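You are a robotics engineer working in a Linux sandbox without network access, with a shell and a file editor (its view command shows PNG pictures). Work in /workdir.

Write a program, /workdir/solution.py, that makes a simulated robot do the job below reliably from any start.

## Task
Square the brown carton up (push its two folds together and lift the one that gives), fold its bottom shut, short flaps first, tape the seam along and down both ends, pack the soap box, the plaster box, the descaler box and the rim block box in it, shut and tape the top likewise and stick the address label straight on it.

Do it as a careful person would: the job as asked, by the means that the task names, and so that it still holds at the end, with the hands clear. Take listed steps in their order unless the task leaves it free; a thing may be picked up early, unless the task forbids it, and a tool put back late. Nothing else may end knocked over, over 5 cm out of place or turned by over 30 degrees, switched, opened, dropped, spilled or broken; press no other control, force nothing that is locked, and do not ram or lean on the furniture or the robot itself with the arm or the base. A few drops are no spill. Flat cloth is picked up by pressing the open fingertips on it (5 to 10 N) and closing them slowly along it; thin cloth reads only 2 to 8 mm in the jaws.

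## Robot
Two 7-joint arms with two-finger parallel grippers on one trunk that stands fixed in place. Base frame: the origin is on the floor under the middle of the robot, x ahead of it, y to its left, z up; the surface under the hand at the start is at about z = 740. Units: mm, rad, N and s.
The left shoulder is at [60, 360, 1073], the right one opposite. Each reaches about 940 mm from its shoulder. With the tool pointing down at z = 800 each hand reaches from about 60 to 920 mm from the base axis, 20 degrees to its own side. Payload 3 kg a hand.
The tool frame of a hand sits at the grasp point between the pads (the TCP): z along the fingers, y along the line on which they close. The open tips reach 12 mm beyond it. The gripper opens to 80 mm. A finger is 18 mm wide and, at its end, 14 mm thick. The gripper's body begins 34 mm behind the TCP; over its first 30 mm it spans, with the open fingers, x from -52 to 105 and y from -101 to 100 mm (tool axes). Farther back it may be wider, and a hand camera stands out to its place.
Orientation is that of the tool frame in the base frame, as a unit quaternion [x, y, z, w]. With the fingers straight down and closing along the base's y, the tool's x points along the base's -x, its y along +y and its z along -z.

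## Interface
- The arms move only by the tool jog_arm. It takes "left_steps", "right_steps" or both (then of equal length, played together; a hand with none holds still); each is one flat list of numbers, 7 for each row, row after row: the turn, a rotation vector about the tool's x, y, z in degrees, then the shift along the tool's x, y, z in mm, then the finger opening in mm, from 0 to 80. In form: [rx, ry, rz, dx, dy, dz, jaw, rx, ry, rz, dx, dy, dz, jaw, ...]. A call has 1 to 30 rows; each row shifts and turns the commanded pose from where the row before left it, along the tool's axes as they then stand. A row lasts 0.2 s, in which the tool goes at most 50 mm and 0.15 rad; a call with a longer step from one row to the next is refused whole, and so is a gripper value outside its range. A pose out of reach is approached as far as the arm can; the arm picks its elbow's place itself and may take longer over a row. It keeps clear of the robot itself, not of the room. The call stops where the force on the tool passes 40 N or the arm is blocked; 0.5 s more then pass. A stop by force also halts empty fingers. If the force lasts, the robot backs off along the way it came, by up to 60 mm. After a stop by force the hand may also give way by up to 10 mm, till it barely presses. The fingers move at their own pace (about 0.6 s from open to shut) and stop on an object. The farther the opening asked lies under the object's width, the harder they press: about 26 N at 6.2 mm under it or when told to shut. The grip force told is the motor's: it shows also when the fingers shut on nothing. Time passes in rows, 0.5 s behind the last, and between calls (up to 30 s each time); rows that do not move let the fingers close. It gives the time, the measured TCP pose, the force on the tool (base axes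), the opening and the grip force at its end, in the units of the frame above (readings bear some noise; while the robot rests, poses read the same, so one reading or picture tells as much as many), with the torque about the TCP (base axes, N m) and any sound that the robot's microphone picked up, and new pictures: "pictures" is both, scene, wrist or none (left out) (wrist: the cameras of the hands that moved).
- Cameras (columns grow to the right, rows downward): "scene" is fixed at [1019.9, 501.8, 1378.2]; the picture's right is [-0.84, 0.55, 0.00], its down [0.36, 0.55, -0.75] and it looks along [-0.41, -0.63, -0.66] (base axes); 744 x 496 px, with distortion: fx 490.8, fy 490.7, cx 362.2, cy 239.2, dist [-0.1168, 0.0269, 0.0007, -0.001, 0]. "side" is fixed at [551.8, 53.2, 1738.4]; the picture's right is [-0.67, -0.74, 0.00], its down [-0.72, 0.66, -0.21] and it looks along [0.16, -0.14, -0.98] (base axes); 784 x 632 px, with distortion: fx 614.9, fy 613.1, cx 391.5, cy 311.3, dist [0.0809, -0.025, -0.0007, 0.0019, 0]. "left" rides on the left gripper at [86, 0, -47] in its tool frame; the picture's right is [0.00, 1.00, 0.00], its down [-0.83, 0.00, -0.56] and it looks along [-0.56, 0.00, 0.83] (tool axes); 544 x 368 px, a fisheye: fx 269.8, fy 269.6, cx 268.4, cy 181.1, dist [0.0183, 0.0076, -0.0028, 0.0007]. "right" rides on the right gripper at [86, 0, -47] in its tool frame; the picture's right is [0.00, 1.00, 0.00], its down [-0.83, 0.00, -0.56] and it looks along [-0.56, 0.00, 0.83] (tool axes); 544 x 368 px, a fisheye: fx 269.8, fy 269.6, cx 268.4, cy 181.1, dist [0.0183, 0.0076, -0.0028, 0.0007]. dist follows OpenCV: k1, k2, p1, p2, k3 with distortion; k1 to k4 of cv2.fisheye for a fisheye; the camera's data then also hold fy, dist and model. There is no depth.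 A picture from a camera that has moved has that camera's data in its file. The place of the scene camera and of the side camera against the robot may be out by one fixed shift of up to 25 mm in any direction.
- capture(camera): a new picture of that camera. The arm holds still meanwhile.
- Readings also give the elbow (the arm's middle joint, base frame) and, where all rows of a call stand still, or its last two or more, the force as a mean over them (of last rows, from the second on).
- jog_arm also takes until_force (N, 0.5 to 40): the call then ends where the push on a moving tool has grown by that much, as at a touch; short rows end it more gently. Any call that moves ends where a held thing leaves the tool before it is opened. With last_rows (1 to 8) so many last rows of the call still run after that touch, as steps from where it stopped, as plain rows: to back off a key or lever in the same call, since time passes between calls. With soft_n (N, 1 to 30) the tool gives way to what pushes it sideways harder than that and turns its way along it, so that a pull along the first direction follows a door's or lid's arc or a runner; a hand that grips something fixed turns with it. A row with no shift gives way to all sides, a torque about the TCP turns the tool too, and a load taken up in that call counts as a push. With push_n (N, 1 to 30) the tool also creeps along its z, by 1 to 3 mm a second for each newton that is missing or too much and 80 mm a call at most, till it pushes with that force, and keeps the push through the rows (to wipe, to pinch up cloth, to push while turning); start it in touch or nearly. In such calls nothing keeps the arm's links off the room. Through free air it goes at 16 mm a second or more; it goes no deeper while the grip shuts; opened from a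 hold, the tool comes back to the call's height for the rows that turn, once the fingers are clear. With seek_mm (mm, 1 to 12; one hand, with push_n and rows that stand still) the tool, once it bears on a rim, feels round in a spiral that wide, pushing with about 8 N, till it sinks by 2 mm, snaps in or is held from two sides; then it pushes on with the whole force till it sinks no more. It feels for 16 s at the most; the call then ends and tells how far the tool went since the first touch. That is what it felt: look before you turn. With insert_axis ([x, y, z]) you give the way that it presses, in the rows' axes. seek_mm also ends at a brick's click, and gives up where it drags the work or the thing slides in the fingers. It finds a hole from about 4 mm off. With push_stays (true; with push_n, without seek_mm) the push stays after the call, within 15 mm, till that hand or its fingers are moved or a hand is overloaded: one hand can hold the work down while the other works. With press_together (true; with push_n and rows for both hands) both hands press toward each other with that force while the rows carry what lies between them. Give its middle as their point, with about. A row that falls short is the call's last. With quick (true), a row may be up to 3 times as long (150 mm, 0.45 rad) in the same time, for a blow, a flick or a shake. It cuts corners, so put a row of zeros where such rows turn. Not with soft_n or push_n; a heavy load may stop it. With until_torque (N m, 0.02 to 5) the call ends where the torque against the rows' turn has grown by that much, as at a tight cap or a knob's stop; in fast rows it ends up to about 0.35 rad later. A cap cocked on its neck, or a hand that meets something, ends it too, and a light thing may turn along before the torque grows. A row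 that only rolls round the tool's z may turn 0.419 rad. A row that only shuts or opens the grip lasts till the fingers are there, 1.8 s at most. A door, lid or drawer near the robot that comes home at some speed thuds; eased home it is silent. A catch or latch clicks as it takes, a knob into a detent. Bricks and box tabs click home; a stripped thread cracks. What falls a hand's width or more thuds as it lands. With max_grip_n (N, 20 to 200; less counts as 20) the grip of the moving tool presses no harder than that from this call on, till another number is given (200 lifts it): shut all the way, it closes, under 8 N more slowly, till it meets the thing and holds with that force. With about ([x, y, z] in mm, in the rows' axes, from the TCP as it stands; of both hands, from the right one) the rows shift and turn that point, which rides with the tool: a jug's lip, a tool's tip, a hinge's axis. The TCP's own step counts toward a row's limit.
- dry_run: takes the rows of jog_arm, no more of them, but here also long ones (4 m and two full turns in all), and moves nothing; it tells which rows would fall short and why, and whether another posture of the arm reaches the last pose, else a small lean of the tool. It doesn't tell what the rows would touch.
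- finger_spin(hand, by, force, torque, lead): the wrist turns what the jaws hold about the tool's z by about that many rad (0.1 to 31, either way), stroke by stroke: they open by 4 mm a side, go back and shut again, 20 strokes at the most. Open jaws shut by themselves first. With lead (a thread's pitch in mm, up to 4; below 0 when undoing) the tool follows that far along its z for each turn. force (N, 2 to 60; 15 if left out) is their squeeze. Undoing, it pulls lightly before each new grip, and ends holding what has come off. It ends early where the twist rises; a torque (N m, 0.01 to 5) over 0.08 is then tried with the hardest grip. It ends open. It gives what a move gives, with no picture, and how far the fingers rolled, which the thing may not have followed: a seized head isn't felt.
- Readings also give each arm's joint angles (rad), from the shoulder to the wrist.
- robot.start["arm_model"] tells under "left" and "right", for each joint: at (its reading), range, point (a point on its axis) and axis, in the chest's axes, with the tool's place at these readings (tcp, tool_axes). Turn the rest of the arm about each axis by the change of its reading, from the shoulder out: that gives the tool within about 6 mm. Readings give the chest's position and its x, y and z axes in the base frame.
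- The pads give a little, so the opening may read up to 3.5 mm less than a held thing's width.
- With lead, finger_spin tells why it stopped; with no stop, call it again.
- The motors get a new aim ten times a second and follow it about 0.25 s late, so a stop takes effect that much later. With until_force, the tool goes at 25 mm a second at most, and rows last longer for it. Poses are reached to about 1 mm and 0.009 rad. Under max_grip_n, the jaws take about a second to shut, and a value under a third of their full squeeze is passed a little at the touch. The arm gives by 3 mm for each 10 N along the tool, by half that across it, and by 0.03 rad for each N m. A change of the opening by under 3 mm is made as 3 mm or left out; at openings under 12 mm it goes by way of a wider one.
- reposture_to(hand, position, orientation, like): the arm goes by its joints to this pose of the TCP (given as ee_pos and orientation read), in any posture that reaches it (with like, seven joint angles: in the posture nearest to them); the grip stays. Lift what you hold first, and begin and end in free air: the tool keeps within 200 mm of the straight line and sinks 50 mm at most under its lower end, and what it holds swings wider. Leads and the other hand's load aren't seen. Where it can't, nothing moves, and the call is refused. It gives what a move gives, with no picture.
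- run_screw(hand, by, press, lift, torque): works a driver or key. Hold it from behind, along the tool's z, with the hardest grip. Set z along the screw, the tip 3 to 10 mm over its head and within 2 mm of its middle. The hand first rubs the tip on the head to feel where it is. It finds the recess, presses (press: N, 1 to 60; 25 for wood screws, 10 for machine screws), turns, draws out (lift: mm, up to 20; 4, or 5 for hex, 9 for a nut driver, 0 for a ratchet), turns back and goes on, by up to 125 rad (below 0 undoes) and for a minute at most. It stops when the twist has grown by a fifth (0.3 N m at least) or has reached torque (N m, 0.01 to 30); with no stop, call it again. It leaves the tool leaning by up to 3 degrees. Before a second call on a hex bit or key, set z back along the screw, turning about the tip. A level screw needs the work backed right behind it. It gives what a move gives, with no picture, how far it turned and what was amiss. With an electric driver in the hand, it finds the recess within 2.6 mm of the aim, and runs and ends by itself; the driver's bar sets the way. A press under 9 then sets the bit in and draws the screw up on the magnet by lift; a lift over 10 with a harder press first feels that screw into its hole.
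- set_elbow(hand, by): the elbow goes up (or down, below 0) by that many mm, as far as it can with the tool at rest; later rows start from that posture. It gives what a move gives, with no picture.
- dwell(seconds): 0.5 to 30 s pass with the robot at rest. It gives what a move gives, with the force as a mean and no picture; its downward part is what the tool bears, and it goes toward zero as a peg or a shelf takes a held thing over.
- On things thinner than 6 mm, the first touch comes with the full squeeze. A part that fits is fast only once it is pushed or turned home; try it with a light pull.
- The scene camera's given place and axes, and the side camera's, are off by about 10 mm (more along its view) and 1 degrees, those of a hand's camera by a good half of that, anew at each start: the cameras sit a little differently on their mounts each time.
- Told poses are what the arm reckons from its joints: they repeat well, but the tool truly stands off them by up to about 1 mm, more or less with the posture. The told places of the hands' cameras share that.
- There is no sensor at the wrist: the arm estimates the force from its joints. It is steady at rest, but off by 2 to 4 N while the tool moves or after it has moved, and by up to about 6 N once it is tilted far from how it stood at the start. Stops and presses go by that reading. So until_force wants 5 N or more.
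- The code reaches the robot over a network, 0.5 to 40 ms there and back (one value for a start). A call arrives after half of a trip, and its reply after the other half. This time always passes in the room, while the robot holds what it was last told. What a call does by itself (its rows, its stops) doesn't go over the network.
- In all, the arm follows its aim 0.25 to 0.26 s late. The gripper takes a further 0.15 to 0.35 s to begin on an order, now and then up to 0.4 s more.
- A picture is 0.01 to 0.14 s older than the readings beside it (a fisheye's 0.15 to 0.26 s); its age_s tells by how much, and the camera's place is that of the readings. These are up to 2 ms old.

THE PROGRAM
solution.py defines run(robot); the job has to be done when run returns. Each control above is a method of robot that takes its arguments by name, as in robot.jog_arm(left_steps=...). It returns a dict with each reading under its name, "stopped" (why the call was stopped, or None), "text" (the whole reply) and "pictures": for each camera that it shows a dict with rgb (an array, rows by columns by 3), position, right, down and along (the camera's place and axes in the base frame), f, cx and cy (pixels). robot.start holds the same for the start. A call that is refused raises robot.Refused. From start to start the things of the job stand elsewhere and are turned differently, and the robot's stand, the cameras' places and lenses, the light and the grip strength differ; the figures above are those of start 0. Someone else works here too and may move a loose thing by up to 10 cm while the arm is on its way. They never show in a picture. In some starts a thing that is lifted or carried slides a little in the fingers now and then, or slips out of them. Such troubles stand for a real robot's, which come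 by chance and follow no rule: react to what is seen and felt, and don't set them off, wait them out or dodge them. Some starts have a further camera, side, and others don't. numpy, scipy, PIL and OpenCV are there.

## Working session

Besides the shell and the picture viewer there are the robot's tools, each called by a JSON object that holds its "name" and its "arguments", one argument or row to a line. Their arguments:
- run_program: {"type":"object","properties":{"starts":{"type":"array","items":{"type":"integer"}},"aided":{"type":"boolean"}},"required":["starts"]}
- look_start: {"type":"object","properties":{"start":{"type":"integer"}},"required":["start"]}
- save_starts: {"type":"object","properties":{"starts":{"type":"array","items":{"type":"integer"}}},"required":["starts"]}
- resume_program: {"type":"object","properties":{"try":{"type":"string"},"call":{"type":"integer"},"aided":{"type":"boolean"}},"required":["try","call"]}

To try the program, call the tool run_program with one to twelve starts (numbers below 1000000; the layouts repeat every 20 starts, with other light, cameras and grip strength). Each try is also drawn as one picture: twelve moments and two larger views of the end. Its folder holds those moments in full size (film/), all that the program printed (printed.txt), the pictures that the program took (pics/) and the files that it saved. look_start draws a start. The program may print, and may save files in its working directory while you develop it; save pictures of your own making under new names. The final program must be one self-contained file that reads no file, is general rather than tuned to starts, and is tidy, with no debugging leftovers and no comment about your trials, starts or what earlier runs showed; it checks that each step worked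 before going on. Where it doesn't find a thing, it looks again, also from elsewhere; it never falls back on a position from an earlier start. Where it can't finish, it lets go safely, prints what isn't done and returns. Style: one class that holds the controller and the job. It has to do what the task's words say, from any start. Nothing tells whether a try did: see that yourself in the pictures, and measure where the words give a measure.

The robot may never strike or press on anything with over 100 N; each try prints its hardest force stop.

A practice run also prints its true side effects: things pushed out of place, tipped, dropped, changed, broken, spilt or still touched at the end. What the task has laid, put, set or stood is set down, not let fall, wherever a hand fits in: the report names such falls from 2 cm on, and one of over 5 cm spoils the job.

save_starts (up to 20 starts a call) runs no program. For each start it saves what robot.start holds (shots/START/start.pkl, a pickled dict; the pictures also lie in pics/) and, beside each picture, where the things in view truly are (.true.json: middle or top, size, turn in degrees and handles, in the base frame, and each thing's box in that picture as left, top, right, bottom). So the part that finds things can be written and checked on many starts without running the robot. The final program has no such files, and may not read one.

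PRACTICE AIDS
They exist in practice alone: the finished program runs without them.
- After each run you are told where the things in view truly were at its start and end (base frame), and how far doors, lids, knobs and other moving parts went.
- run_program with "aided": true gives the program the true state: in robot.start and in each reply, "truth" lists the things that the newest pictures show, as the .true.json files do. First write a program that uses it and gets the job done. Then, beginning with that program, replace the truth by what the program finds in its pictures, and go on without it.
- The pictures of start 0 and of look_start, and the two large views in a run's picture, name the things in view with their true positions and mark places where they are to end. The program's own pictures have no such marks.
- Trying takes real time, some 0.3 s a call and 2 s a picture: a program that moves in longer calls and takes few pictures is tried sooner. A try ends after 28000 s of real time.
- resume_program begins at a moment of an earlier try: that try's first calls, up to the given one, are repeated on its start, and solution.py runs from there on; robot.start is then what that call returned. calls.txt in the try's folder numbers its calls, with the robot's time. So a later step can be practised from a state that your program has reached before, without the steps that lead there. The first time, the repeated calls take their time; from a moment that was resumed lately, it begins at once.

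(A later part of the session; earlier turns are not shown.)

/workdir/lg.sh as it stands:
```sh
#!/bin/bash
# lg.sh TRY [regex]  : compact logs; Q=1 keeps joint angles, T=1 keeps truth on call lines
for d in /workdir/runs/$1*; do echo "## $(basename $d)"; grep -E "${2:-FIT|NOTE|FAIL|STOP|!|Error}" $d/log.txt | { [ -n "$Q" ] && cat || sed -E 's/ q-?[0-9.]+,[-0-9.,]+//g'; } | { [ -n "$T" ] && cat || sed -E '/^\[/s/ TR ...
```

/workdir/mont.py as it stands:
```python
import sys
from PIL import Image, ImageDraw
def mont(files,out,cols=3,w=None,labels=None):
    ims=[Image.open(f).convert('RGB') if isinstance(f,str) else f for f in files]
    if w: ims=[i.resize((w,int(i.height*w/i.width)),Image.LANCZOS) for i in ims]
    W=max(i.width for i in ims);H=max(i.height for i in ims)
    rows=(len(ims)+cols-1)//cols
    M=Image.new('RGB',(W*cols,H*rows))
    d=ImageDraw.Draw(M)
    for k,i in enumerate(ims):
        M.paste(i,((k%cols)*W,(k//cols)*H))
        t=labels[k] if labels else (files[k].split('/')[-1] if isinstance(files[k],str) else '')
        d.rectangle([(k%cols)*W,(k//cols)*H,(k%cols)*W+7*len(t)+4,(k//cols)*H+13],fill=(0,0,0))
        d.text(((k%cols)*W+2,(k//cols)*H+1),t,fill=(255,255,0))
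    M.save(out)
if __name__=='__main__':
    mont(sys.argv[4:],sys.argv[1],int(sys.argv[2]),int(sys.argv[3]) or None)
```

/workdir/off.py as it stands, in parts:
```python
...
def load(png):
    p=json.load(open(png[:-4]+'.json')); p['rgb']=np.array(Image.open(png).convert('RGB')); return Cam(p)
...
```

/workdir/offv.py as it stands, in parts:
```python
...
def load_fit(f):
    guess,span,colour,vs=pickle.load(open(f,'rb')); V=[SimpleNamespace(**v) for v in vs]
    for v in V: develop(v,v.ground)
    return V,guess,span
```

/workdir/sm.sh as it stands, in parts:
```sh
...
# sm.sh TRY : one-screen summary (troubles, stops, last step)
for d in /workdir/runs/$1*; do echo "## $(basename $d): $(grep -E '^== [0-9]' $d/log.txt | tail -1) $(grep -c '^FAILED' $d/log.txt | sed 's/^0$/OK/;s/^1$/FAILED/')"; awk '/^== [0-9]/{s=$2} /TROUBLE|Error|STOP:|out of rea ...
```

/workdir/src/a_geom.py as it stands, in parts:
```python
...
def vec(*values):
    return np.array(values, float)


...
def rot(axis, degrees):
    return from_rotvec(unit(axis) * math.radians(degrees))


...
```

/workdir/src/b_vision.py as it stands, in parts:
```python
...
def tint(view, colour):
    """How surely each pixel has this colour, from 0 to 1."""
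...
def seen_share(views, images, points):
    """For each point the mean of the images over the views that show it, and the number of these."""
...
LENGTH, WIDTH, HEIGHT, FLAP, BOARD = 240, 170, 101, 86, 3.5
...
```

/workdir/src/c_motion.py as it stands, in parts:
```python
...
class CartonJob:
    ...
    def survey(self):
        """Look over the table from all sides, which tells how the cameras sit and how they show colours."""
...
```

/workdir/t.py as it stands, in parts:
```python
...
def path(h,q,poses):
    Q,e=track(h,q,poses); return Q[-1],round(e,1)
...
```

View /tmp/m.png

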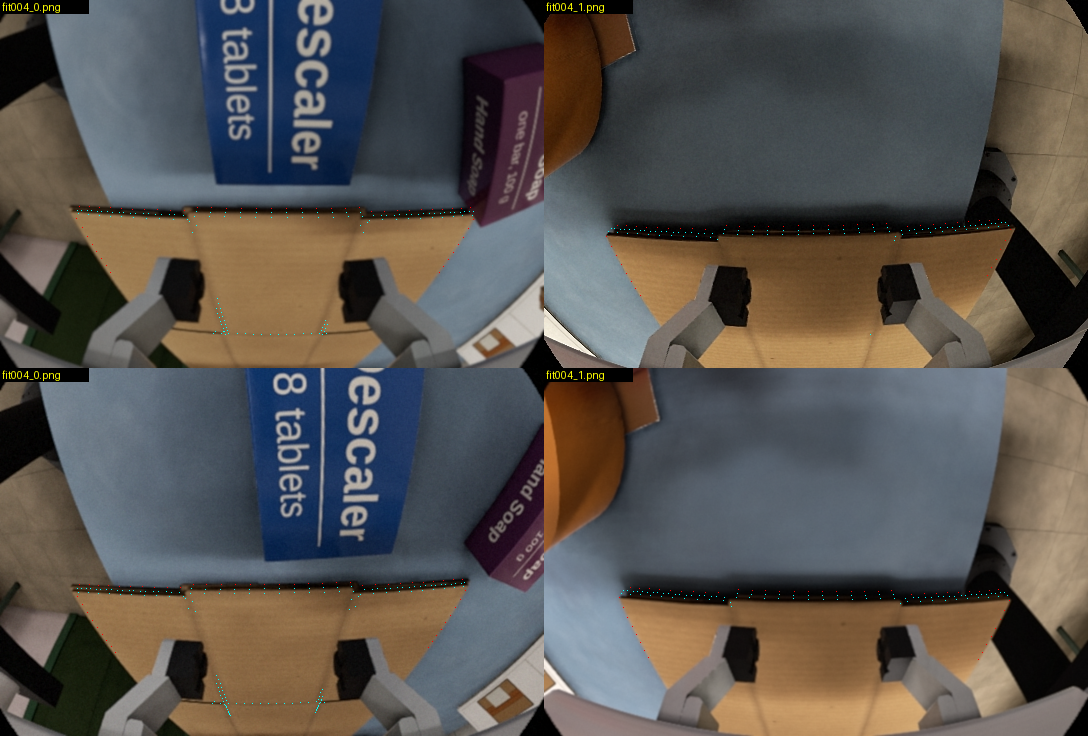

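```bash
cd /workdir && awk '/^== 4/,/^== 6/' runs/077_start0/log.txt | sed -E 's/ q-?[0-9.]+,[-0-9.,]+//g; s/ [fklr]W(8[89]|9[012])\b//g; s/ [fklr]T-?0\b//g' | cut -c1-200 | grep -vE 'NOTE gun|contrast' | head -80
```

```text
== 4 tape the bottom
[84] 181s find_gun:899 |r 600,-480,1010 F1,0,0 w80 TR fB36 kB42 lB88 rB89 kT2 rT1 fw=726,-107,876/158/90 c=690.5,-186.0
[85] 182s find_gun:900 |r 600,-480,1010 F0,0,0 w80 TR fB36 kB42 lB88 rB89 kT2 fw=726,-107,876/158/90 c=690.5,-186.0
[86] 184s find_gun:899 |r 660,-560,990 F0,-0,0 w80 TR fB36 kB42 lB88 rB89 kT2 rT1 fw=726,-107,876/158/90 c=690.5,-186.0
[87] 184s find_gun:900 |r 660,-560,990 F0,-1,0 w80 TR fB36 kB42 rB89 kT2 rT1 fw=726,-107,876/158/90 c=690.5,-186.0
  FIT11 find_gun:904 red or orange 703.2,-616.3,9.9 q0.86 from 704,-616,12 red tape gun=784,-586,769/10.0 
  FIT12 find_gun:904 red or orange 703.3,-616.3,-170.2 q0.29 from 704,-616,-168 red tape gun=784,-586,769/10.0 
[88] 187s take_gun:922 |r 745,-609,841 F-1,-2,2 w60 TR fB36 kB42 rB89 kT2 rT1 fw=726,-107,876/158/90 c=690.5,-186.0
[89] 188s take_gun:924 |r 745,-609,841 F-1,-2,2 w60 TR fB36 kB42 rB89 kT2 rT1 fw=726,-107,876/158/90 c=690.5,-186.0
  FIT13 take_gun:924 red or orange 708.0,-615.2,9.5 q0.73 from 703,-616,10 red tape gun=784,-586,769/10.0 
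[90] 190s take_gun:927 |r 746,-608,766 F-3,-2,3 w44 TR fB36 kB42 lB88 rB89 kT2 rT1 fw=726,-107,876/158/90 c=690.5,-186.0
[91] 191s shut:592 |r 746,-608,766 F-3,-2,3 w28 TR fB36 kB42 lB88 rB89 kT2 rT1 fw=726,-107,876/158/90
[92] 193s shut:593 |r 746,-608,766 F-2,-3,3 w22 TR fB36 kB42 lB88 rB89 kT2 rT1 fw=726,-107,876/158/90
[93] 196s take_gun:931 |r 745,-609,916 F-2,-1,-3 w22 TR fB36 kB42 lB88 rB89 kT2 rT1 fw=726,-107,876/158/90 c=690.5,-186.0
[94] 198s take_gun:932 |r 689,-521,1010 F-2,-0,-4 w22 TR fB36 kB42 lB88 rB89 kT2 rT1 fw=726,-107,876/158/90 c=690.5,-186.0
[96] 205s roll:944 |r 779,-292,1221 F-7,1,-3 w22 TR fB36 kB42 lB88 rB89 rT1 fw=726,-107,876/158/90
[97] 206s roll:944 |r 823,-240,1213 F-7,2,-3 w22 TR fB36 kB42 lB88 rB89 rT1 fw=726,-107,876/158/90
[98] 208s measure_gun:955 |l 591,-144,1115 F-1,1,-1 w80 TR fB36 kB42 lB88 rB89 rT1 fw=726,-107,876/158/90 c=690.5,-186.0
[99] 209s measure_gun:956 |l 591,-144,1115 F-1,-0,-1 w80 TR fB36 kB42 lB88 rB89 rT1 fw=726,-107,876/158/90 c=690.5,-186.0
  FIT14 measure_gun:958 red or orange -4.4,-0.2,-1.1,-0.1,0.3,0.3 q0.85 from 0,0,0,0,0,0 red tape gun=844,-252,1174/-18.0 
[101] 210s hold_flaps:972 |l 633,-162,1070 F-1,0,0 w80 TR fB36 kB42 lB88 rB89 rT1 fw=726,-107,876/158/90 c=690.5,-186.0
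[102] 211s hold_flaps:974 |l 633,-162,1069 F-1,0,-0 w80 TR fB36 kB42 lB88 rB89 rT1 fw=726,-107,876/158/90 c=690.5,-186.0
  FIT15 locate:805 brown 690.0,-186.1,-22.0,88.3,42.0,88.0,34.3,88.0 q0.65 from 692,-186,-23,87,42,88,34,88 TR fB36 kB42 lB88 rB89 rT1 fw=726,-107,876/158/90 c=690.5,-186.0
[103] 218s hold_flaps:976 |l 627,-170,948 F0,-1,16 w22 TR fB86 kB85 lB90 rB90 kT-1 rT1 fw=726,-101,876/159/90 c=691.5,-181.0
[104] 219s hold_flaps:978 |l 627,-170,948 F0,-1,17 w22 TR fB86 kB85 lB90 rB90 kT-1 rT1 fw=726,-101,876/159/90 c=691.5,-181.0
  FIT16 locate:805 brown 690.6,-182.5,-21.0,88.5,87.1,90.0,88.5,90.0 q0.67 from 690,-186,-22,88,90,90,90,90 TR fB86 kB85 lB90 rB90 kT-1 rT1 fw=726,-101,876/159/90 c=691.5,-181.0
[105] 220s hold_flaps:981 |l 624,-168,949 F0,-1,15 w22 TR fB86 kB85 lB90 rB90 rT1 fw=726,-101,876/159/90 c=692.0,-181.0
[106] 222s roll:944 |r 902,-261,1055 F-7,4,-4 w22 TR fB86 kB85 lB90 rB90 rT1 fw=726,-101,876/159/90 c=691.5,-181.0
[107] 223s roll:944 |r 888,-257,1057 F-6,2,-5 w22 TR fB86 kB85 lB90 rB90 rT1 fw=726,-101,876/159/90 c=691.5,-181.0
[108] 225s roll:944 |r 887,-257,1057 F-7,2,-5 w22 ! heard: rip TR fB86 kB85 lB90 rB90 rT1 fw=726,-101,876/159/90 c=691.5,-181.0
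[109] 227s roll:944 |r 886,-256,1066 F-7,1,-6 w22 TR fB86 kB85 lB90 rB90 rT1 fw=726,-101,876/159/90 c=691.5,-181.0
[110] 230s roll:944 |r 887,-257,1077 F-6,3,-5 w22 ! heard: rip TR fB86 kB85 lB90 rB90 rT1 fw=726,-101,876/159/90 c=691.5,-181.0
[111] 231s roll:944 |r 887,-256,1095 F-8,2,-3 w22 ! heard: rip TR fB86 kB85 lB90 rB90 rT1 fw=726,-101,876/159/90 c=691.5,-181.0
[112] 236s roll:944 |r 794,-220,1158 F-7,1,-2 w22 TR fB86 kB85 lB90 rB90 rT1 fw=726,-101,876/159/90 c=691.5,-181.0
[113] 239s feel_top:999 STOP:stopped in row 13 (right hand): the force on the tool changed by as much as was asked; the commanded pose now  |r 794,-221,1139 F-10,2,2 w22 ! heard: rip TR fB86 kB86 lB90
[114] 240s feel_top:1000 |r 794,-221,1139 F-10,2,3 w22 TR fB86 kB86 lB90 rB90 rT1 fw=726,-102,876/159/90 c=691.5,-181.5
  NOTE creep 13.6 5.3
[115] 244s roll:944 |r 687,-180,1136 F-5,0,9 w22 ! heard: rip, rip, rip TR fB88 kB88 lB90 rB90 rT1 fw=726,-102,876/159/90 c=691.5,-181.5
[116] 246s tape_seam:1022 |l 624,-168,972 F-1,-1,-1 w23 TR fB88 kB88 lB90 rB90 rT1 fw=726,-102,876/159/90 c=691.5,-181.5
[117] 250s tape_seam:1023 |l 681,-126,965 F0,-1,0 w80 TR fB88 kB88 lB90 rB90 fT3 rT1 fw=726,-102,876/159/90 c=691.5,-181.5
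[118] 252s tape_seam:1027 |l 680,-126,945 F-0,-1,9 w80 TR fB88 kB88 lB90 rB90 fT3 fw=726,-102,876/159/90 c=691.5,-181.5
[119] 259s roll:944 |r 525,-117,1104 F-4,2,4 w23 ! heard: rip, rip, rip TR fB88 kB88 lB90 rB90 fT3 fw=726,-102,876/159/90 c=691.5,-181.5
[120] 262s roll:944 |r 466,-94,1087 F-6,0,1 w23 ! heard: rip, rip TR fB88 kB88 lB90 rB90 fT3 fw=726,-102,876/159/90 c=691.5,-182.0
[121] 265s roll:944 |r 388,-64,1031 F-7,0,-2 w22 TR fB88 kB88 lB90 rB90 fT3 fw=726,-102,876/159/90 c=691.5,-182.0
[122] 267s roll:944 |r 400,-68,1031 F-6,1,-4 w23 ! heard: rip TR fB88 kB88 lB90 rB90 fT3 fw=727,-99,876/160/90 c=695.0,-180.0
[123] 269s roll:944 |r 400,-68,1019 F-7,0,-3 w23 ! heard: rip TR fB88 kB88 lB90 rB90 fT3 fw=727,-99,876/161/90 c=695.0,-180.0
[124] 270s roll:944 |r 400,-68,1010 F-8,0,-4 w23 ! heard: rip TR fB88 kB88 lB90 rB90 fT2 fw=727,-99,876/161/90 c=695.0,-180.0
[125] 272s roll:944 |r 400,-68,1003 F-7,2,-4 w23 TR fB88 kB88 lB90 rB90 fT2 fw=727,-99,876/161/90 c=695.5,-180.0
[126] 274s roll:944 |r 400,-69,994 F-7,2,-3 w23 TR fB88 kB88 lB90 rB90 fT2 fw=727,-99,876/161/90 c=695.5,-180.0
[127] 276s roll:944 |r 422,-77,999 F-9,2,-4 w23 TR fB88 kB88 lB90 rB90 fT2 fw=727,-99,876/161/90 c=695.5,-180.0
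[128] 278s roll:944 |r 443,-85,1026 F-6,2,-6 w23 TR fB88 kB88 lB90 rB90 fT2 fw=727,-99,876/161/90 c=695.5,-180.0
[129] 281s roll:944 |r 468,-95,1048 F-8,1,-5 w23 TR fB88 kB88 lB90 rB90 fT2 fw=727,-99,876/161/90 c=695.5,-180.0
[130] 283s roll:944 |r 495,-105,1066 F-7,3,-4 w23 TR fB88 kB88 lB90 rB90 fT2 fw=727,-99,876/161/90 c=695.5,-180.0
[131] 286s roll:944 |r 436,-82,1086 F-7,2,-6 w22 TR fB88 kB88 lB90 rB90 fT2 fw=727,-99,876/161/90 c=695.5,-180.0
[132] 289s roll:944 |r 506,-325,1234 F-6,3,-3 w22 ! heard: snap TR fB88 kB88 lB90 rB90 fT2 fw=727,-99,876/161/90 c=695.5,-180.0
[133] 290s tape_seam:1037 |l 680,-125,1020 F1,-1,-1 w80 TR fB88 kB88 lB90 rB90 fT2 fw=727,-99,876/161/90 c=695.0,-180.0
[135] 296s return_gun:1042 |r 706,-550,987 F-3,-2,-4 w22 TR fB88 kB88 lB90 rB90 fT2 fw=727,-99,876/161/90 c=695.0,-180.0
[136] 299s return_gun:1042 |r 738,-610,791 F-2,-2,-2 w22 TR fB88 kB88 lB90 rB90 fT2 fw=727,-99,876/161/90 c=695.0,-180.0
[137] 301s return_gun:1044 |r 738,-610,766 F-3,-1,-2 w22 TR fB88 kB88 lB90 rB90 fT2 fw=727,-99,876/161/90 c=695.0,-180.0
[138] 302s return_gun:1045 |r 738,-610,766 F-2,-2,2 w44 TR fB88 kB88 lB90 rB90 fT2 fw=727,-99,876/161/90 c=695.0,-180.0
[139] 304s return_gun:1046 |r 736,-610,915 F-2,-0,-1 w44 TR fB88 kB88 lB90 rB90 fT2 fw=727,-99,876/161/90 c=695.0,-180.0
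[140] 308s rest:610 |l 599,90,1060 F0,-2,-0 w80 |r 600,-419,1058 F-1,-2,1 w80 TR fB88 kB88 lB90 rB90 fT2 kT1 rT1 fw=727,-99,876/161/90 c=695.0,-180.0
[141] 310s check_tape:1070 |l 558,-111,1018 F-0,-0,0 w80 TR fB88 kB88 lB90 rB90 fT2 kT1 rT1 fw=727,-99,876/161/90 c=695.0,-180.0
[142] 310s check_tape:1071 |l 558,-110,1018 F-1,-1,0 w80 TR fB88 kB88 lB90 rB90 fT2 kT1 rT1 fw=727,-99,876/161/90 c=695.0,-180.0
[143] 312s rest:610 |l 600,91,1060 F-0,-2,0 w80 TR fB88 kB88 lB90 rB90 fT2 kT1 rT1 fw=727,-99,876/161/90 c=695.0,-180.0
[144] 316s check_tape:1073 |r 780,-314,1037 F-1,-2,1 w80 TR fB88 kB88 lB90 rB90 kT1 rT1 fw=727,-99,876/161/90 c=695.0,-180.0
[145] 317s check_tape:1075 |r 780,-314,1037 F-1,-1,1 w80 TR fB88 kB88 lB90 rB90 kT1 fw=727,-99,876/161/90 c=695.0,-180.0
[146] 319s check_tape:1076 |r 675,-392,1077 F2,-0,0 w80 TR fB88 kB88 lB90 rB90 kT1 rT1 fw=727,-99,876/161/90 c=695.0,-180.0
[147] 321s rest:610 |r 600,-421,1060 F1,2,2 w80 TR fB88 kB88 lB90 rB90 kT1 rT1 fw=727,-99,876/161/90 c=695.0,-180.0
  FIT17 locate:805 brown 695.8,-177.8,-18.9,86.9,87.1,90.0,88.5,90.0 q0.81 from 691,-182,-21,88,87,90,88,90 TR fB88 kB88 lB90 rB90 kT1 rT1 fw=727,-99,876/161/90 c=695.0,-180.0
== done; resume step 5 at call 147
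== 5 turn the carton over
[148] 326s quarter_turn:1105 |l 696,-38,902 F-0,-1,-1 w50 |r 606,-284,903 F-8,2,0 w50 TR fB88 kB88 lB90 rB90 fT2 kT1 rT1 fw=727,-99,876/161/90 c=695.0,-180.0
[149] 327s quarter_turn:1106 |l 689,-55,883 F-0,-1,-0 w50 |r 611,-268,884 F-8,1,-1 w50 TR fB88 kB88 lB90 rB90 fT2 kT1 rT1 fw=727,-99,876/161/90 c=695.0,-180.0
[150] 329s quarter_turn:1108 |l 687,-66,883 F2,6,0 w50 |r 617,-257,883 F-11,-6,1 w50 TR fB88 kB88 lB90 rB90 fT1 kT1 rT1 fw=729,-98,876/161/90 c=697.0,-178.5
  NOTE clamp 15.8
[151] 333s quarter_turn:1112 |l 648,-62,925 F1,8,-1 w50 |r 646,-266,928 F-7,-6,-1 w50 TR fB88 kB88 lB90 rB90 fT1 kT1 rT1 fw=639,-79,874/50/89 c=639.5,-166.0
[152] 334s quarter_turn:1113 |l 648,-62,909 F-1,9,-0 w50 |r 646,-266,913 F-6,-5,1 w50 TR fB88 kB88 lB90 rB90 fT1 kT1 rT1 fw=639,-77,864/-75/91 c=639.0,-164.0
[153] 336s quarter_turn:1114 |l 646,-38,908 F-1,-2,-1 w50 |r 645,-291,913 F-7,5,-2 w50 TR fB88 kB88 lB90 rB90 fT1 kT1 rT1 fw=638,-76,864/-90/92 c=638.5,-163.0
[154] 339s quarter_turn:1106 |l 611,-51,889 F1,-0,-1 w50 |r 614,-279,889 F-6,1,-1 w50 TR fB88 kB88 lB90 rB90 fT1 kT1 rT1 fw=638,-76,864/-90/92 c=638.5,-163.0
```

```bash
cd /workdir && awk '/^== 10/,0' runs/077_start0/log.txt | sed -E 's/ q-?[0-9.]+,[-0-9.,]+//g; s/ [fklr]W(8[89]|9[012])\b//g' | cut -c1-220 | grep -E 'FIT|NOTE|STOP|==' | head -40; ./lg.sh 077_start0 'packed'
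```

```text
== 10 slide the carton out
== done; resume step 11 at call 270
== 11 fold the short top flaps
  FIT50 locate:805 brown 684.8,-145.0,-23.3,91.3,-2.1,-4.9,-6.6,-0.6 q0.66 from 690,-135,-21,92,1,-1,1,-2 TR fB88 kB88 fT-1 kT1 lT0 rT1 fw=718,-63,799/-24/92 c=686.0,-144.0
  FIT51 locate:805 brown 685.5,-146.7,-22.8,92.3,-3.4,4.0,-11.6,-1.8 q0.82 from 685,-145,-23,91,-2,-5,-7,-1 TR lB90 rB90 fT-1 kT1 lT0 rT1 fw=718,-63,799/-24/92
  FIT52 locate:805 brown 683.0,-145.9,-22.5,92.5,-4.4,67.5,-11.1,66.6 q0.79 from 686,-147,-23,92,-3,62,-12,62 TR lB90 rB90 fT-1 kT0 lT70 rT69 fw=714,-63,799/-23/92
== done; resume step 12 at call 278
== 12 fold the long top flaps
  FIT53 locate:805 brown 680.3,-148.1,-22.3,91.5,-6.9,67.6,-8.4,74.7 q0.37 from 683,-146,-22,93,-4,68,-11,67 TR fB88 lB90 fT-1 kT0 lT70 rT69 fw=714,-63,799/-23/92 c=683.5,-144.0
  NOTE TROUBLE the carton is not where it should be
  FIT54 locate:805 brown 680.1,-147.8,-22.9,92.2,-3.0,64.8,-5.1,74.8 q0.45 from 683,-146,-22,93,-4,68,-11,67 TR fB88 kB88 fT-1 kT0 lT70 rT69 fw=714,-63,799/-23/92 c=683.5,-144.0
  NOTE TROUBLE the carton is not where it should be
## 077_start0
  NOTE packed rim block box 91.5,-16.9 0.8
  NOTE packed descaler box -2.1,-21 0.7
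  NOTE packed soap box -0.9,-30.2 0.6
  NOTE packed plaster box 0.7,-31.4 0.6
```

```bash
cd /workdir && for t in 069 074 075 076 077_start2; do grep -E 'hold_flaps|check_tape:107[0-9]|rest' runs/$t*/log.txt | grep hold_flaps | sed -E 's/ q-?[0-9.]+,[-0-9.,]+//g; s/ [fklr]W(8[89]|9[012])\b//g' | cut -c1-150 | tail -2; done; awk '/^== 6/,/^== 8/' runs/077_start2/log.txt | sed -E 's/ q-?[0-9.]+,[-0-9.,]+//g; s/ [fklr]W(8[89]|9[012])\b//g; s/ [fklr]T-?[01]\b//g;s/ [lr]B90//g' | cut -c1-190 | grep -vE 'look_round|find_level'
```

```text
[111] 210s hold_flaps:933 |l 631,-166,943 F0,2,12 w23 TR 
[112] 211s hold_flaps:936 |l 627,-164,944 F-0,3,11 w23 TR 
[334] 681s hold_flaps:963 |l 630,-130,859 F-0,3,13 w29 TR fB90 kB90 lB90 rB90 fT90 kT90 lT90 rT90 fw=719,-72,792/-22/90 c=689.5,-153.5
[335] 683s hold_flaps:966 |l 626,-129,860 F-2,3,11 w30 TR fB90 kB90 lB90 rB90 fT90 kT90 lT90 rT90 fw=719,-72,792/-22/90 c=689.5,-154.0
[334] 681s hold_flaps:963 |l 629,-130,859 F-0,-0,11 w28 TR fB90 lB90 rB90 fT90 kT90 lT90 rT90 fw=717,-71,792/-22/90 c=687.0,-153.0
[335] 683s hold_flaps:966 |l 625,-129,860 F-2,0,12 w29 TR fB90 lB90 rB90 fT90 kT90 lT90 rT90 fw=717,-71,792/-22/90 c=687.5,-153.0
[334] 681s hold_flaps:968 |l 627,-129,859 F-2,3,14 w29 TR kB90 lB90 rB90 fT90 kT90 lT90 rT90 fw=717,-71,792/-22/90 c=687.0,-153.0
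[335] 683s hold_flaps:971 |l 624,-128,860 F-2,2,15 w29 TR kB90 lB90 rB90 fT90 kT90 lT90 rT90 fw=717,-72,792/-22/90 c=687.5,-153.5
[106] 223s hold_flaps:978 |l 636,-167,943 F0,0,12 w21 TR fB90 kB90 lB90 rB90 kT1 rT1 fw=727,-105,876/161/90 c=695.5,-186.0
[107] 225s hold_flaps:981 |l 632,-165,943 F1,0,10 w22 TR fB90 kB90 lB90 rB90 kT1 rT1 fw=727,-105,876/161/90 c=696.0,-186.5
== 6 pack the rim block box
[172] 375s pack_box:1241 |r 561,-399,1040 F0,0,2 w80 TR fB90 kB90 fw=658,-61,792/-19/90 c=633.0,-144.0
  NOTE room rim block box 4.7
[177] 384s take_box:1219 |l 688,198,832 F-0,-2,1 w70 TR fB90 kB90 fw=658,-61,792/-19/90 c=633.0,-144.0
[178] 385s take_box:1221 |l 687,198,832 F0,-1,1 w70 TR fB90 fw=658,-61,792/-19/90 c=633.0,-144.0
  FIT24 take_box:1221 yellow 687.8,197.6,101.9 q0.93 from 688,198,102 rim block box=687,199,756/-78.0 
[179] 386s take_box:1224 |l 688,199,797 F0,0,2 w70 TR fB90 fw=658,-61,792/-19/90 c=633.0,-144.0
[180] 388s take_box:1225 |l 688,198,768 F-1,0,0 w70 TR fB90 fw=658,-61,792/-19/90 c=633.0,-144.0
[181] 390s shut:592 |l 687,198,768 F-1,0,0 w55 TR fB90 fw=658,-61,792/-19/90 c=633.0,-144.0
[182] 392s shut:593 |l 687,198,768 F-0,-0,0 w49 TR fB90 fw=658,-61,792/-19/90 c=633.0,-144.0
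[183] 394s take_box:1230 |l 688,199,982 F-0,-0,-2 w49 TR fB90 kB90 fw=658,-61,792/-19/90 c=633.0,-144.0
[184] 398s pack_box:1243 |l 626,-169,985 F-0,-0,-1 w49 TR kB90 fw=658,-61,792/-19/90 c=633.0,-144.0
[185] 398s pack_box:1244 |r 560,-400,1040 F0,-0,0 w80 TR kB90 fw=658,-61,792/-19/90 c=633.0,-144.0
  FIT25 locate:805 brown 634.9,-141.5,-19.1,92.0,4.6,1.2,1.4,-0.7 q0.85 from 634,-144,-19,92,0,0,-0,2 TR kB90 fw=658,-61,792/-19/90 c=633.0,-144.0
[186] 402s pack_box:1249 |l 643,-174,798 F-0,0,0 w49 TR fB90 kB90 fw=660,-57,792/-19/90 c=635.0,-140.0
[187] 404s pack_box:1250 |l 643,-173,782 F1,0,1 w49 TR fB90 kB90 fw=660,-56,792/-19/90 c=635.0,-139.5
[188] 406s pack_box:1251 |l 643,-173,782 F0,0,0 w64 TR fB90 kB90 fw=660,-56,792/-19/90 c=635.0,-139.5
[189] 407s pack_box:1253 |l 643,-173,804 F-0,-1,-1 w64 TR fB90 kB90 fw=660,-56,792/-19/90 c=635.0,-139.5
[190] 409s pack_box:1257 |l 610,-162,793 F5,-0,14 w13 TR fB90 kB90 fw=660,-55,792/-19/90 c=635.0,-138.0
[191] 413s pack_box:1258 |l 627,-168,791 F1,-2,4 w59 TR fB90 kB90 lT-2 fw=678,-61,792/-19/90 c=653.5,-144.0
[192] 415s pack_box:1261 |l 627,-167,971 F0,-1,-2 w80 TR fB90 kB90 lT-2 fw=677,-61,792/-19/90 c=652.5,-144.0
[193] 416s pack_box:1265 |l 627,-168,971 F-0,-1,-1 w80 TR kB90 lT-2 fw=677,-61,792/-19/90 c=652.5,-144.0
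  FIT26 pack_box:1264 yellow 703.1,-197.2,65.5 q0.21 from 706,-195,71 rim block box=686,-187,763/-112.0 
  NOTE packed rim block box 82.6,-30.2 0.2
[194] 417s pack_box:1267 |l 627,-167,990 F-1,-1,-1 w80 TR kB90 lT-2 fw=677,-61,792/-19/90 c=652.5,-144.0
== done; resume step 7 at call 194
== 7 pack the descaler box
[195] 418s pack_box:1241 |r 560,-400,1040 F1,0,0 w80 TR kB90 lT-2 fw=677,-61,792/-19/90 c=652.5,-144.0
  NOTE room descaler box 17.6
[200] 428s take_box:1219 |l 667,25,835 F0,-0,-1 w68 TR fB90 kB90 lT-2 fw=677,-61,792/-19/90 c=652.5,-144.0
[201] 429s take_box:1221 |l 667,25,835 F-0,-0,-0 w68 TR fB90 kB90 lT-2 fw=677,-61,792/-19/90
  FIT31 take_box:1221 blue 665.5,25.2,88.2 q0.93 from 666,25,88 descaler box=665,27,757/-92.0 
[202] 430s take_box:1224 |l 666,25,799 F0,-1,0 w68 TR fB90 kB90 lT-2 fw=677,-61,792/-19/90
[203] 432s take_box:1225 |l 666,24,769 F-1,-0,1 w68 TR fB90 kB90 lT-2 fw=677,-61,792/-19/90
[204] 434s shut:592 |l 666,24,769 F-1,-0,1 w53 TR fB90 kB90 lT-2 fw=677,-61,792/-19/90
[205] 436s shut:593 |l 666,24,769 F-1,0,1 w47 TR fB90 kB90 lT-2 fw=677,-61,792/-19/90
[206] 438s take_box:1230 |l 666,25,984 F0,-1,-2 w47 TR fB90 kB90 lT-2 fw=677,-61,792/-19/90 c=652.5,-144.0
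[207] 441s pack_box:1243 |l 626,-166,985 F-0,0,-1 w47 TR fB90 kB90 lT-2 fw=677,-61,792/-19/90 c=652.5,-144.0
[208] 441s pack_box:1244 |r 561,-400,1040 F-0,1,1 w80 TR kB90 lT-2 fw=677,-61,792/-19/90 c=652.5,-144.0
  FIT32 locate:805 brown 651.6,-140.3,-18.9,93.8,6.2,0.3,-0.1,-1.6 q0.85 from 635,-142,-19,92,5,1,1,-1 TR kB90 lT-2 fw=677,-61,792/-19/90 c=652.5,-144.0
[209] 445s pack_box:1249 |l 644,-169,801 F-7,4,20 w48 TR fB90 kB90 fw=688,-61,792/-19/90 c=663.0,-144.5
[210] 447s pack_box:1250 STOP:stopped in row 4 (left hand): the force on the tool changed by as much as was asked; the commanded pose now li |l 645,-170,797 F-1,-2,-2 w49 TR fB90 kB90 fw=691
[211] 448s pack_box:1251 |l 645,-170,797 F-0,-1,-1 w62 TR fB90 kB90 fw=690,-63,792/-19/90 c=666.0,-146.5
[212] 449s pack_box:1253 |l 646,-170,819 F-0,-1,-2 w62 TR fB90 kB90 fT-2 fw=691,-63,792/-19/90 c=666.5,-146.0
[213] 451s pack_box:1261 |l 643,-167,970 F0,1,0 w80 TR fB90 kB90 fT-2 fw=691,-62,792/-19/90 c=666.5,-145.5
[214] 452s pack_box:1265 |l 643,-166,970 F0,0,1 w80 TR kB90 fT-2 fw=691,-62,792/-19/90 c=666.5,-145.5
  FIT33 pack_box:1264 blue 648.2,-170.5,73.0 q0.74 from 643,-166,71 descaler box=649,-169,761/-107.0 
  NOTE packed descaler box 6.6,-29.6 0.7
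[215] 453s pack_box:1267 |l 644,-166,990 F-1,0,-1 w80 TR kB90 fT-2 fw=691,-62,792/-19/90 c=666.5,-145.5
== done; resume step 8 at call 215
== 8 pack the soap box
```

```bash
cd /workdir && cat t1.py; ls runs/077_start2/film | head -20; awk '/^== 9/,0' runs/077_start2/log.txt | sed -E 's/ q-?[0-9.]+,[-0-9.,]+//g; s/ TR .*//' | cut -c1-190 | head -24; python3 - <<'E'
import pickle
for s in range(9):
    out,T,S=pickle.load(open(f'/workdir/runs/060_start{s}/survey.pkl','rb'))
    T=T if isinstance(T,dict) else {t['name']:t for t in T}
    print(s, ' | '.join(f"{n[:8]} {t['centre'][0]:.0f},{t['centre'][1]:.0f}/{t['yaw']:.0f}" for n,t in sorted(T.items()) if 'centre' in t and 'carton ' not in n and 'gun' not in n))
E
```

```text
from offv import *
for f in sorted(glob.glob('/workdir/src/*.py')): pass
exec(''.join(open(f).read() for f in sorted(glob.glob('/workdir/src/*.py'))))
for s in range(9):
    out,T,S=pickle.load(open(f'/workdir/runs/060_start{s}/survey.pkl','rb'))
    j=CartonJob.__new__(CartonJob); j.table=740.; j.rim=842; j.lower_flaps=90; j.carton=vec(635,-145,-19,90,0,0,0,0)
    t=T['address label']; j.label=vec(*t['centre'][:2],wrap(t['yaw']+90,180))
    B={n:vec(*T[n]['centre'][:2],T[n]['yaw']) for n in BOXES}; line=f'{s}: '
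    j.move=lambda *a,**k:None; j.trim=j.move; j.force=lambda h:0
    for n in BOXES:
        p=B.pop(n); o=j.obstacles(B); r=j.room_at(n,p,o); line+=f' {n[:4]} {r:.0f}'
        if r<=2:
            def note(*a):
                global line
                f=sys._getframe(1).f_locals; line+=f' drag{a[1][:2].round()} gap {min(gap(hand_parts(*f["pressing"](q*a[1],-3,f["axes"])),o) for q in (0,1)):.0f} z{f["axes"][:,2].round(1)}'
            j.note=note; t0=time.time(); j.drag_box(n,p,o); line+=f' {time.time()-t0:.1f}s'
    print(line)
00_0s.png
01_25s.png
02_51s.png
03_85s.png
04_112s.png
05_143s.png
06_184s.png
07_225s.png
08_287s.png
09_361s.png
10_451s.png
11_528s.png
== 9 pack the plaster box
[237] 490s pack_box:1241 |r 561,-400,1040 F2,-0,0 w80
[238] 494s look_round:1151 |l 700,109,1000 F0,-1,2 w80
[239] 494s look_round:1152 |l 700,109,1000 F0,-1,0 w80
[240] 496s look_round:1151 |l 690,209,1000 F0,-1,1 w80
[241] 496s look_round:1152 |l 690,209,1000 F1,-1,1 w80
  FIT40 find_level:1139 green 770.0,168.5,86.6 q0.78 from 768,168,84 plaster box=769,169,753/-94.0 
  FIT41 find_level:1139 white 854.8,137.9,176.5 q0.93 from 856,140,174 address label=855,139,815/-94.0 
  NOTE room plaster box -23.5
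[242] 501s drag_box:1200 STOP:stopped in row 14 (left hand): the force on the tool passed its limit at 65 N (the readings are from after the |l 782,162,823 F-4,-1,4 w24
  NOTE TROUBLE stopped in row 14 (left hand): the force on the tool passed its limit at 65 N (the readings are from after the stop); the commanded pose is now the measured one
[243] 504s withdraw:1352 |l 777,162,1030 F-2,-2,-2 w0
[244] 506s withdraw:1352 |r 560,-400,1060 F2,-1,1 w80
[245] 509s rest:610 |l 600,90,1060 F0,0,-0 w80 |r 600,-420,1059 F1,-1,0 w80
[246] 510s pack_box:1241 |r 561,-400,1040 F1,0,-0 w80
[247] 512s look_round:1151 |l 700,110,1000 F2,0,-1 w80
[248] 512s look_round:1152 |l 700,110,999 F1,0,0 w80
[249] 514s look_round:1151 |l 689,209,1000 F2,-1,-0 w80
[250] 515s look_round:1152 |l 690,210,1000 F1,-1,0 w80
  FIT42 find_level:1139 green 770.2,168.4,86.6 q0.80 from 768,168,84 plaster box=769,169,753/-94.0 
  FIT43 find_level:1139 white 855.0,138.0,176.5 q0.95 from 856,140,174 address label=855,139,815/-94.0 
  NOTE room plaster box -23.5
[251] 519s drag_box:1200 |l 784,162,823 F-5,3,25 w20
[252] 520s drag_box:1202 STOP:stopped in row 4 (left hand): the force on the tool passed its limit at 46 N (the readings are from after the  |l 788,162,824 F-1,-0,6 w3Traceback (most recent call last):
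  File "<stdin>", line 5, in <module>
  File "<stdin>", line 5, in <genexpr>
KeyError: 'yaw'
```

```bash
cd /workdir && python3 - <<'E'
import pickle
for s in range(9):
    out,T,S=pickle.load(open(f'/workdir/runs/060_start{s}/survey.pkl','rb'))
    print(s, ' | '.join(f"{n[:8]} {t['centre'][0]:.0f},{t['centre'][1]:.0f}/{t.get('yaw')}" for n,t in sorted(T.items()) if 'centre' in t and 'carton ' not in n and 'gun' not in n and 'yaw' in t))
print([ (n,t) for n,t in T.items() if 'label' in n or 'feeder' in n])
E
ls runs/077_start2/pics | tail -5; python3 mont.py /tmp/m.png 2 0 runs/077_start2/fit043_0.png runs/077_start2/fit043_1.png; python3 -c "
from PIL import Image
a=Image.open('/workdir/runs/077_start2/film/00_0s.png'); print(a.size)"
```

```text
0 address  892,103/-102.0 | carton 680,-180/-81.0 | descaler 619,26/-101.0 | plaster  777,214/-114.0 | rim bloc 644,204/-86.0 | soap box 728,57/-89.0
1 address  916,106/-103.0 | carton 718,-209/-72.0 | descaler 682,33/-87.0 | plaster  777,166/-106.0 | rim bloc 655,186/-81.0 | soap box 816,4/-110.0
2 address  855,139/-94.0 | carton 685,-168/-74.0 | descaler 665,27/-92.0 | label fe 881,137/-94.0 | plaster  769,169/-94.0 | rim bloc 687,199/-78.0 | soap box 763,38/-92.0
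3 address  895,99/-88.0 | carton 738,-201/-91.0 | descaler 666,27/-90.0 | plaster  767,138/-103.0 | rim bloc 640,200/-115.0 | soap box 785,3/-68.0
4 address  895,44/-108.0 | carton 705,-167/-78.0 | descaler 621,26/-116.0 | plaster  792,183/-109.0 | rim bloc 675,163/-75.0 | soap box 725,38/-60.0
5 address  883,73/-61.0 | carton 751,-165/-107.0 | descaler 644,52/-124.0 | plaster  757,210/-95.0 | rim bloc 666,182/-79.0 | soap box 765,46/-81.0
6 address  897,140/-66.0 | carton 759,-212/-95.0 | descaler 613,24/-91.0 | plaster  789,116/-88.0 | rim bloc 670,204/-65.0 | soap box 704,48/-94.0
7 address  912,109/-54.0 | carton 737,-208/-106.0 | descaler 669,31/-85.0 | plaster  790,188/-75.0 | rim bloc 675,164/-102.0 | soap box 791,51/-98.0
8 address  895,70/-90.0 | carton 760,-165/-90.0 | descaler 675,40/-92.0 | label fe 921,70/-90.0 | plaster  770,165/-94.0 | rim bloc 675,165/-85.0 | soap box 770,40/-87.0
[('address label', {'name': 'address label', 'centre': [895.0, 70.0, 815.0], 'size': [76.0, 114.0, 0.0], 'yaw': -90.0, 'tilt': 0, 'foot_top_z': [814.0, 816.0]}), ('label feeder', {'name': 'label feeder', 'centre': [921.0, 70.0, 777.0], 'size': [120.0, 118.0, 75.0], 'yaw': -90.0, 'tilt': 0, 'foot_top_z': [740.0, 815.0]})]
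289_left.png
291_left.json
291_left.png
297_scene.json
297_scene.png
(640, 400)
```

View /tmp/m.png

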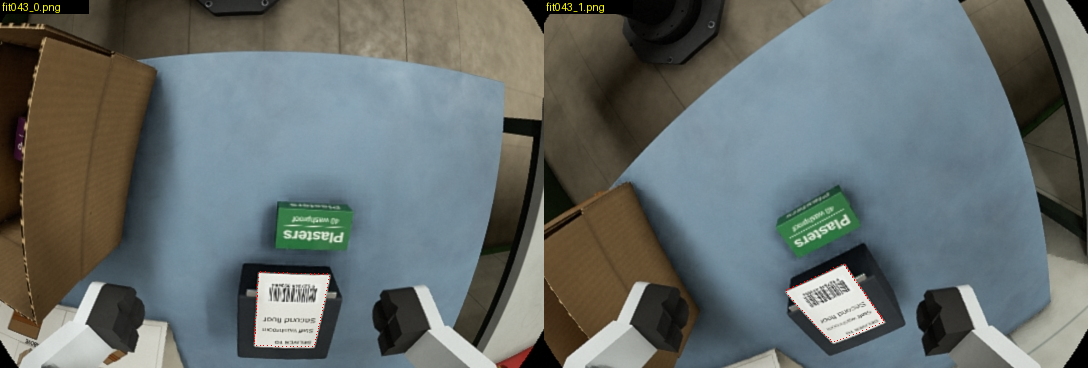

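```bash
cd /workdir && cat > /tmp/t2.py <<'E'
import sys; sys.path.insert(0,'/workdir')
from offv import *
def ring(lying, inset):
    along=rot(Z,lying[2])@X; away=np.cross(Z,along)
    mid=vec(lying[0],lying[1],748)+WIDTH/2*along
    a,b=(LENGTH+WIDTH)/2-inset,HEIGHT/2+FLAP-inset
    t=np.linspace(-1,1,21)[:,None]
    return np.array([mid+s*a*along+t*b*away for s in(-1,1)]+[mid+t*a*along+s*b*away for s in(-1,1)])
for r in ('077_start1/fit002','077_start1/fit004','077_start3/fit002','077_start3/fit004','077_start0/fit002','077_start2/fit004'):
    V,g,span=load_fit(f'/workdir/runs/{r}.pkl')
    line=r
    for d in ((0,0),(15,0),(-15,0),(0,15),(0,-15)):
        sh,c=seen_share(V,[tint(v,'brown') for v in V],ring(g+(*d,0,0),9))
        line+=' | '+' '.join(f'{s[k>0].mean():.1f}' if (k>0).any() else '-' for s,k in zip(sh,c))
    print(line, [(c>0).sum(axis=1)])
E
python3 /tmp/t2.py
```

```text
077_start1/fit002 | 1.0 1.0 1.0 1.0 | 1.0 1.0 1.0 0.4 | 1.0 1.0 0.1 1.0 | 0.0 1.0 0.9 1.0 | 1.0 0.1 0.8 0.9 [array([17, 21,  6, 12])]
077_start1/fit004 | 1.0 1.0 1.0 1.0 | 1.0 0.9 1.0 0.1 | 1.0 1.0 0.5 1.0 | 0.1 1.0 0.9 0.9 | 1.0 0.0 0.9 0.9 [array([15, 21,  8,  8])]
077_start3/fit002 | 1.0 1.0 1.0 1.0 | 1.0 1.0 1.0 0.5 | 1.0 1.0 0.0 1.0 | 0.0 1.0 0.9 1.0 | 1.0 0.0 0.9 1.0 [array([18, 20,  9, 11])]
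077_start3/fit004 | 1.0 1.0 1.0 1.0 | 1.0 1.0 1.0 0.5 | 1.0 1.0 0.6 1.0 | 0.0 1.0 0.9 0.9 | 1.0 0.0 0.9 0.8 [array([13, 21,  7,  6])]
077_start0/fit002 | 1.0 1.0 1.0 1.0 | 1.0 1.0 1.0 0.4 | 1.0 1.0 0.1 1.0 | 0.1 1.0 0.9 1.0 | 1.0 0.0 0.9 0.9 [array([20, 21,  7, 13])]
077_start2/fit004 | 1.0 1.0 1.0 1.0 | 1.0 1.0 1.0 0.0 | 1.0 1.0 0.5 1.0 | 0.4 1.0 0.9 0.9 | 1.0 0.0 0.9 0.9 [array([21, 21,  7,  9])]
```

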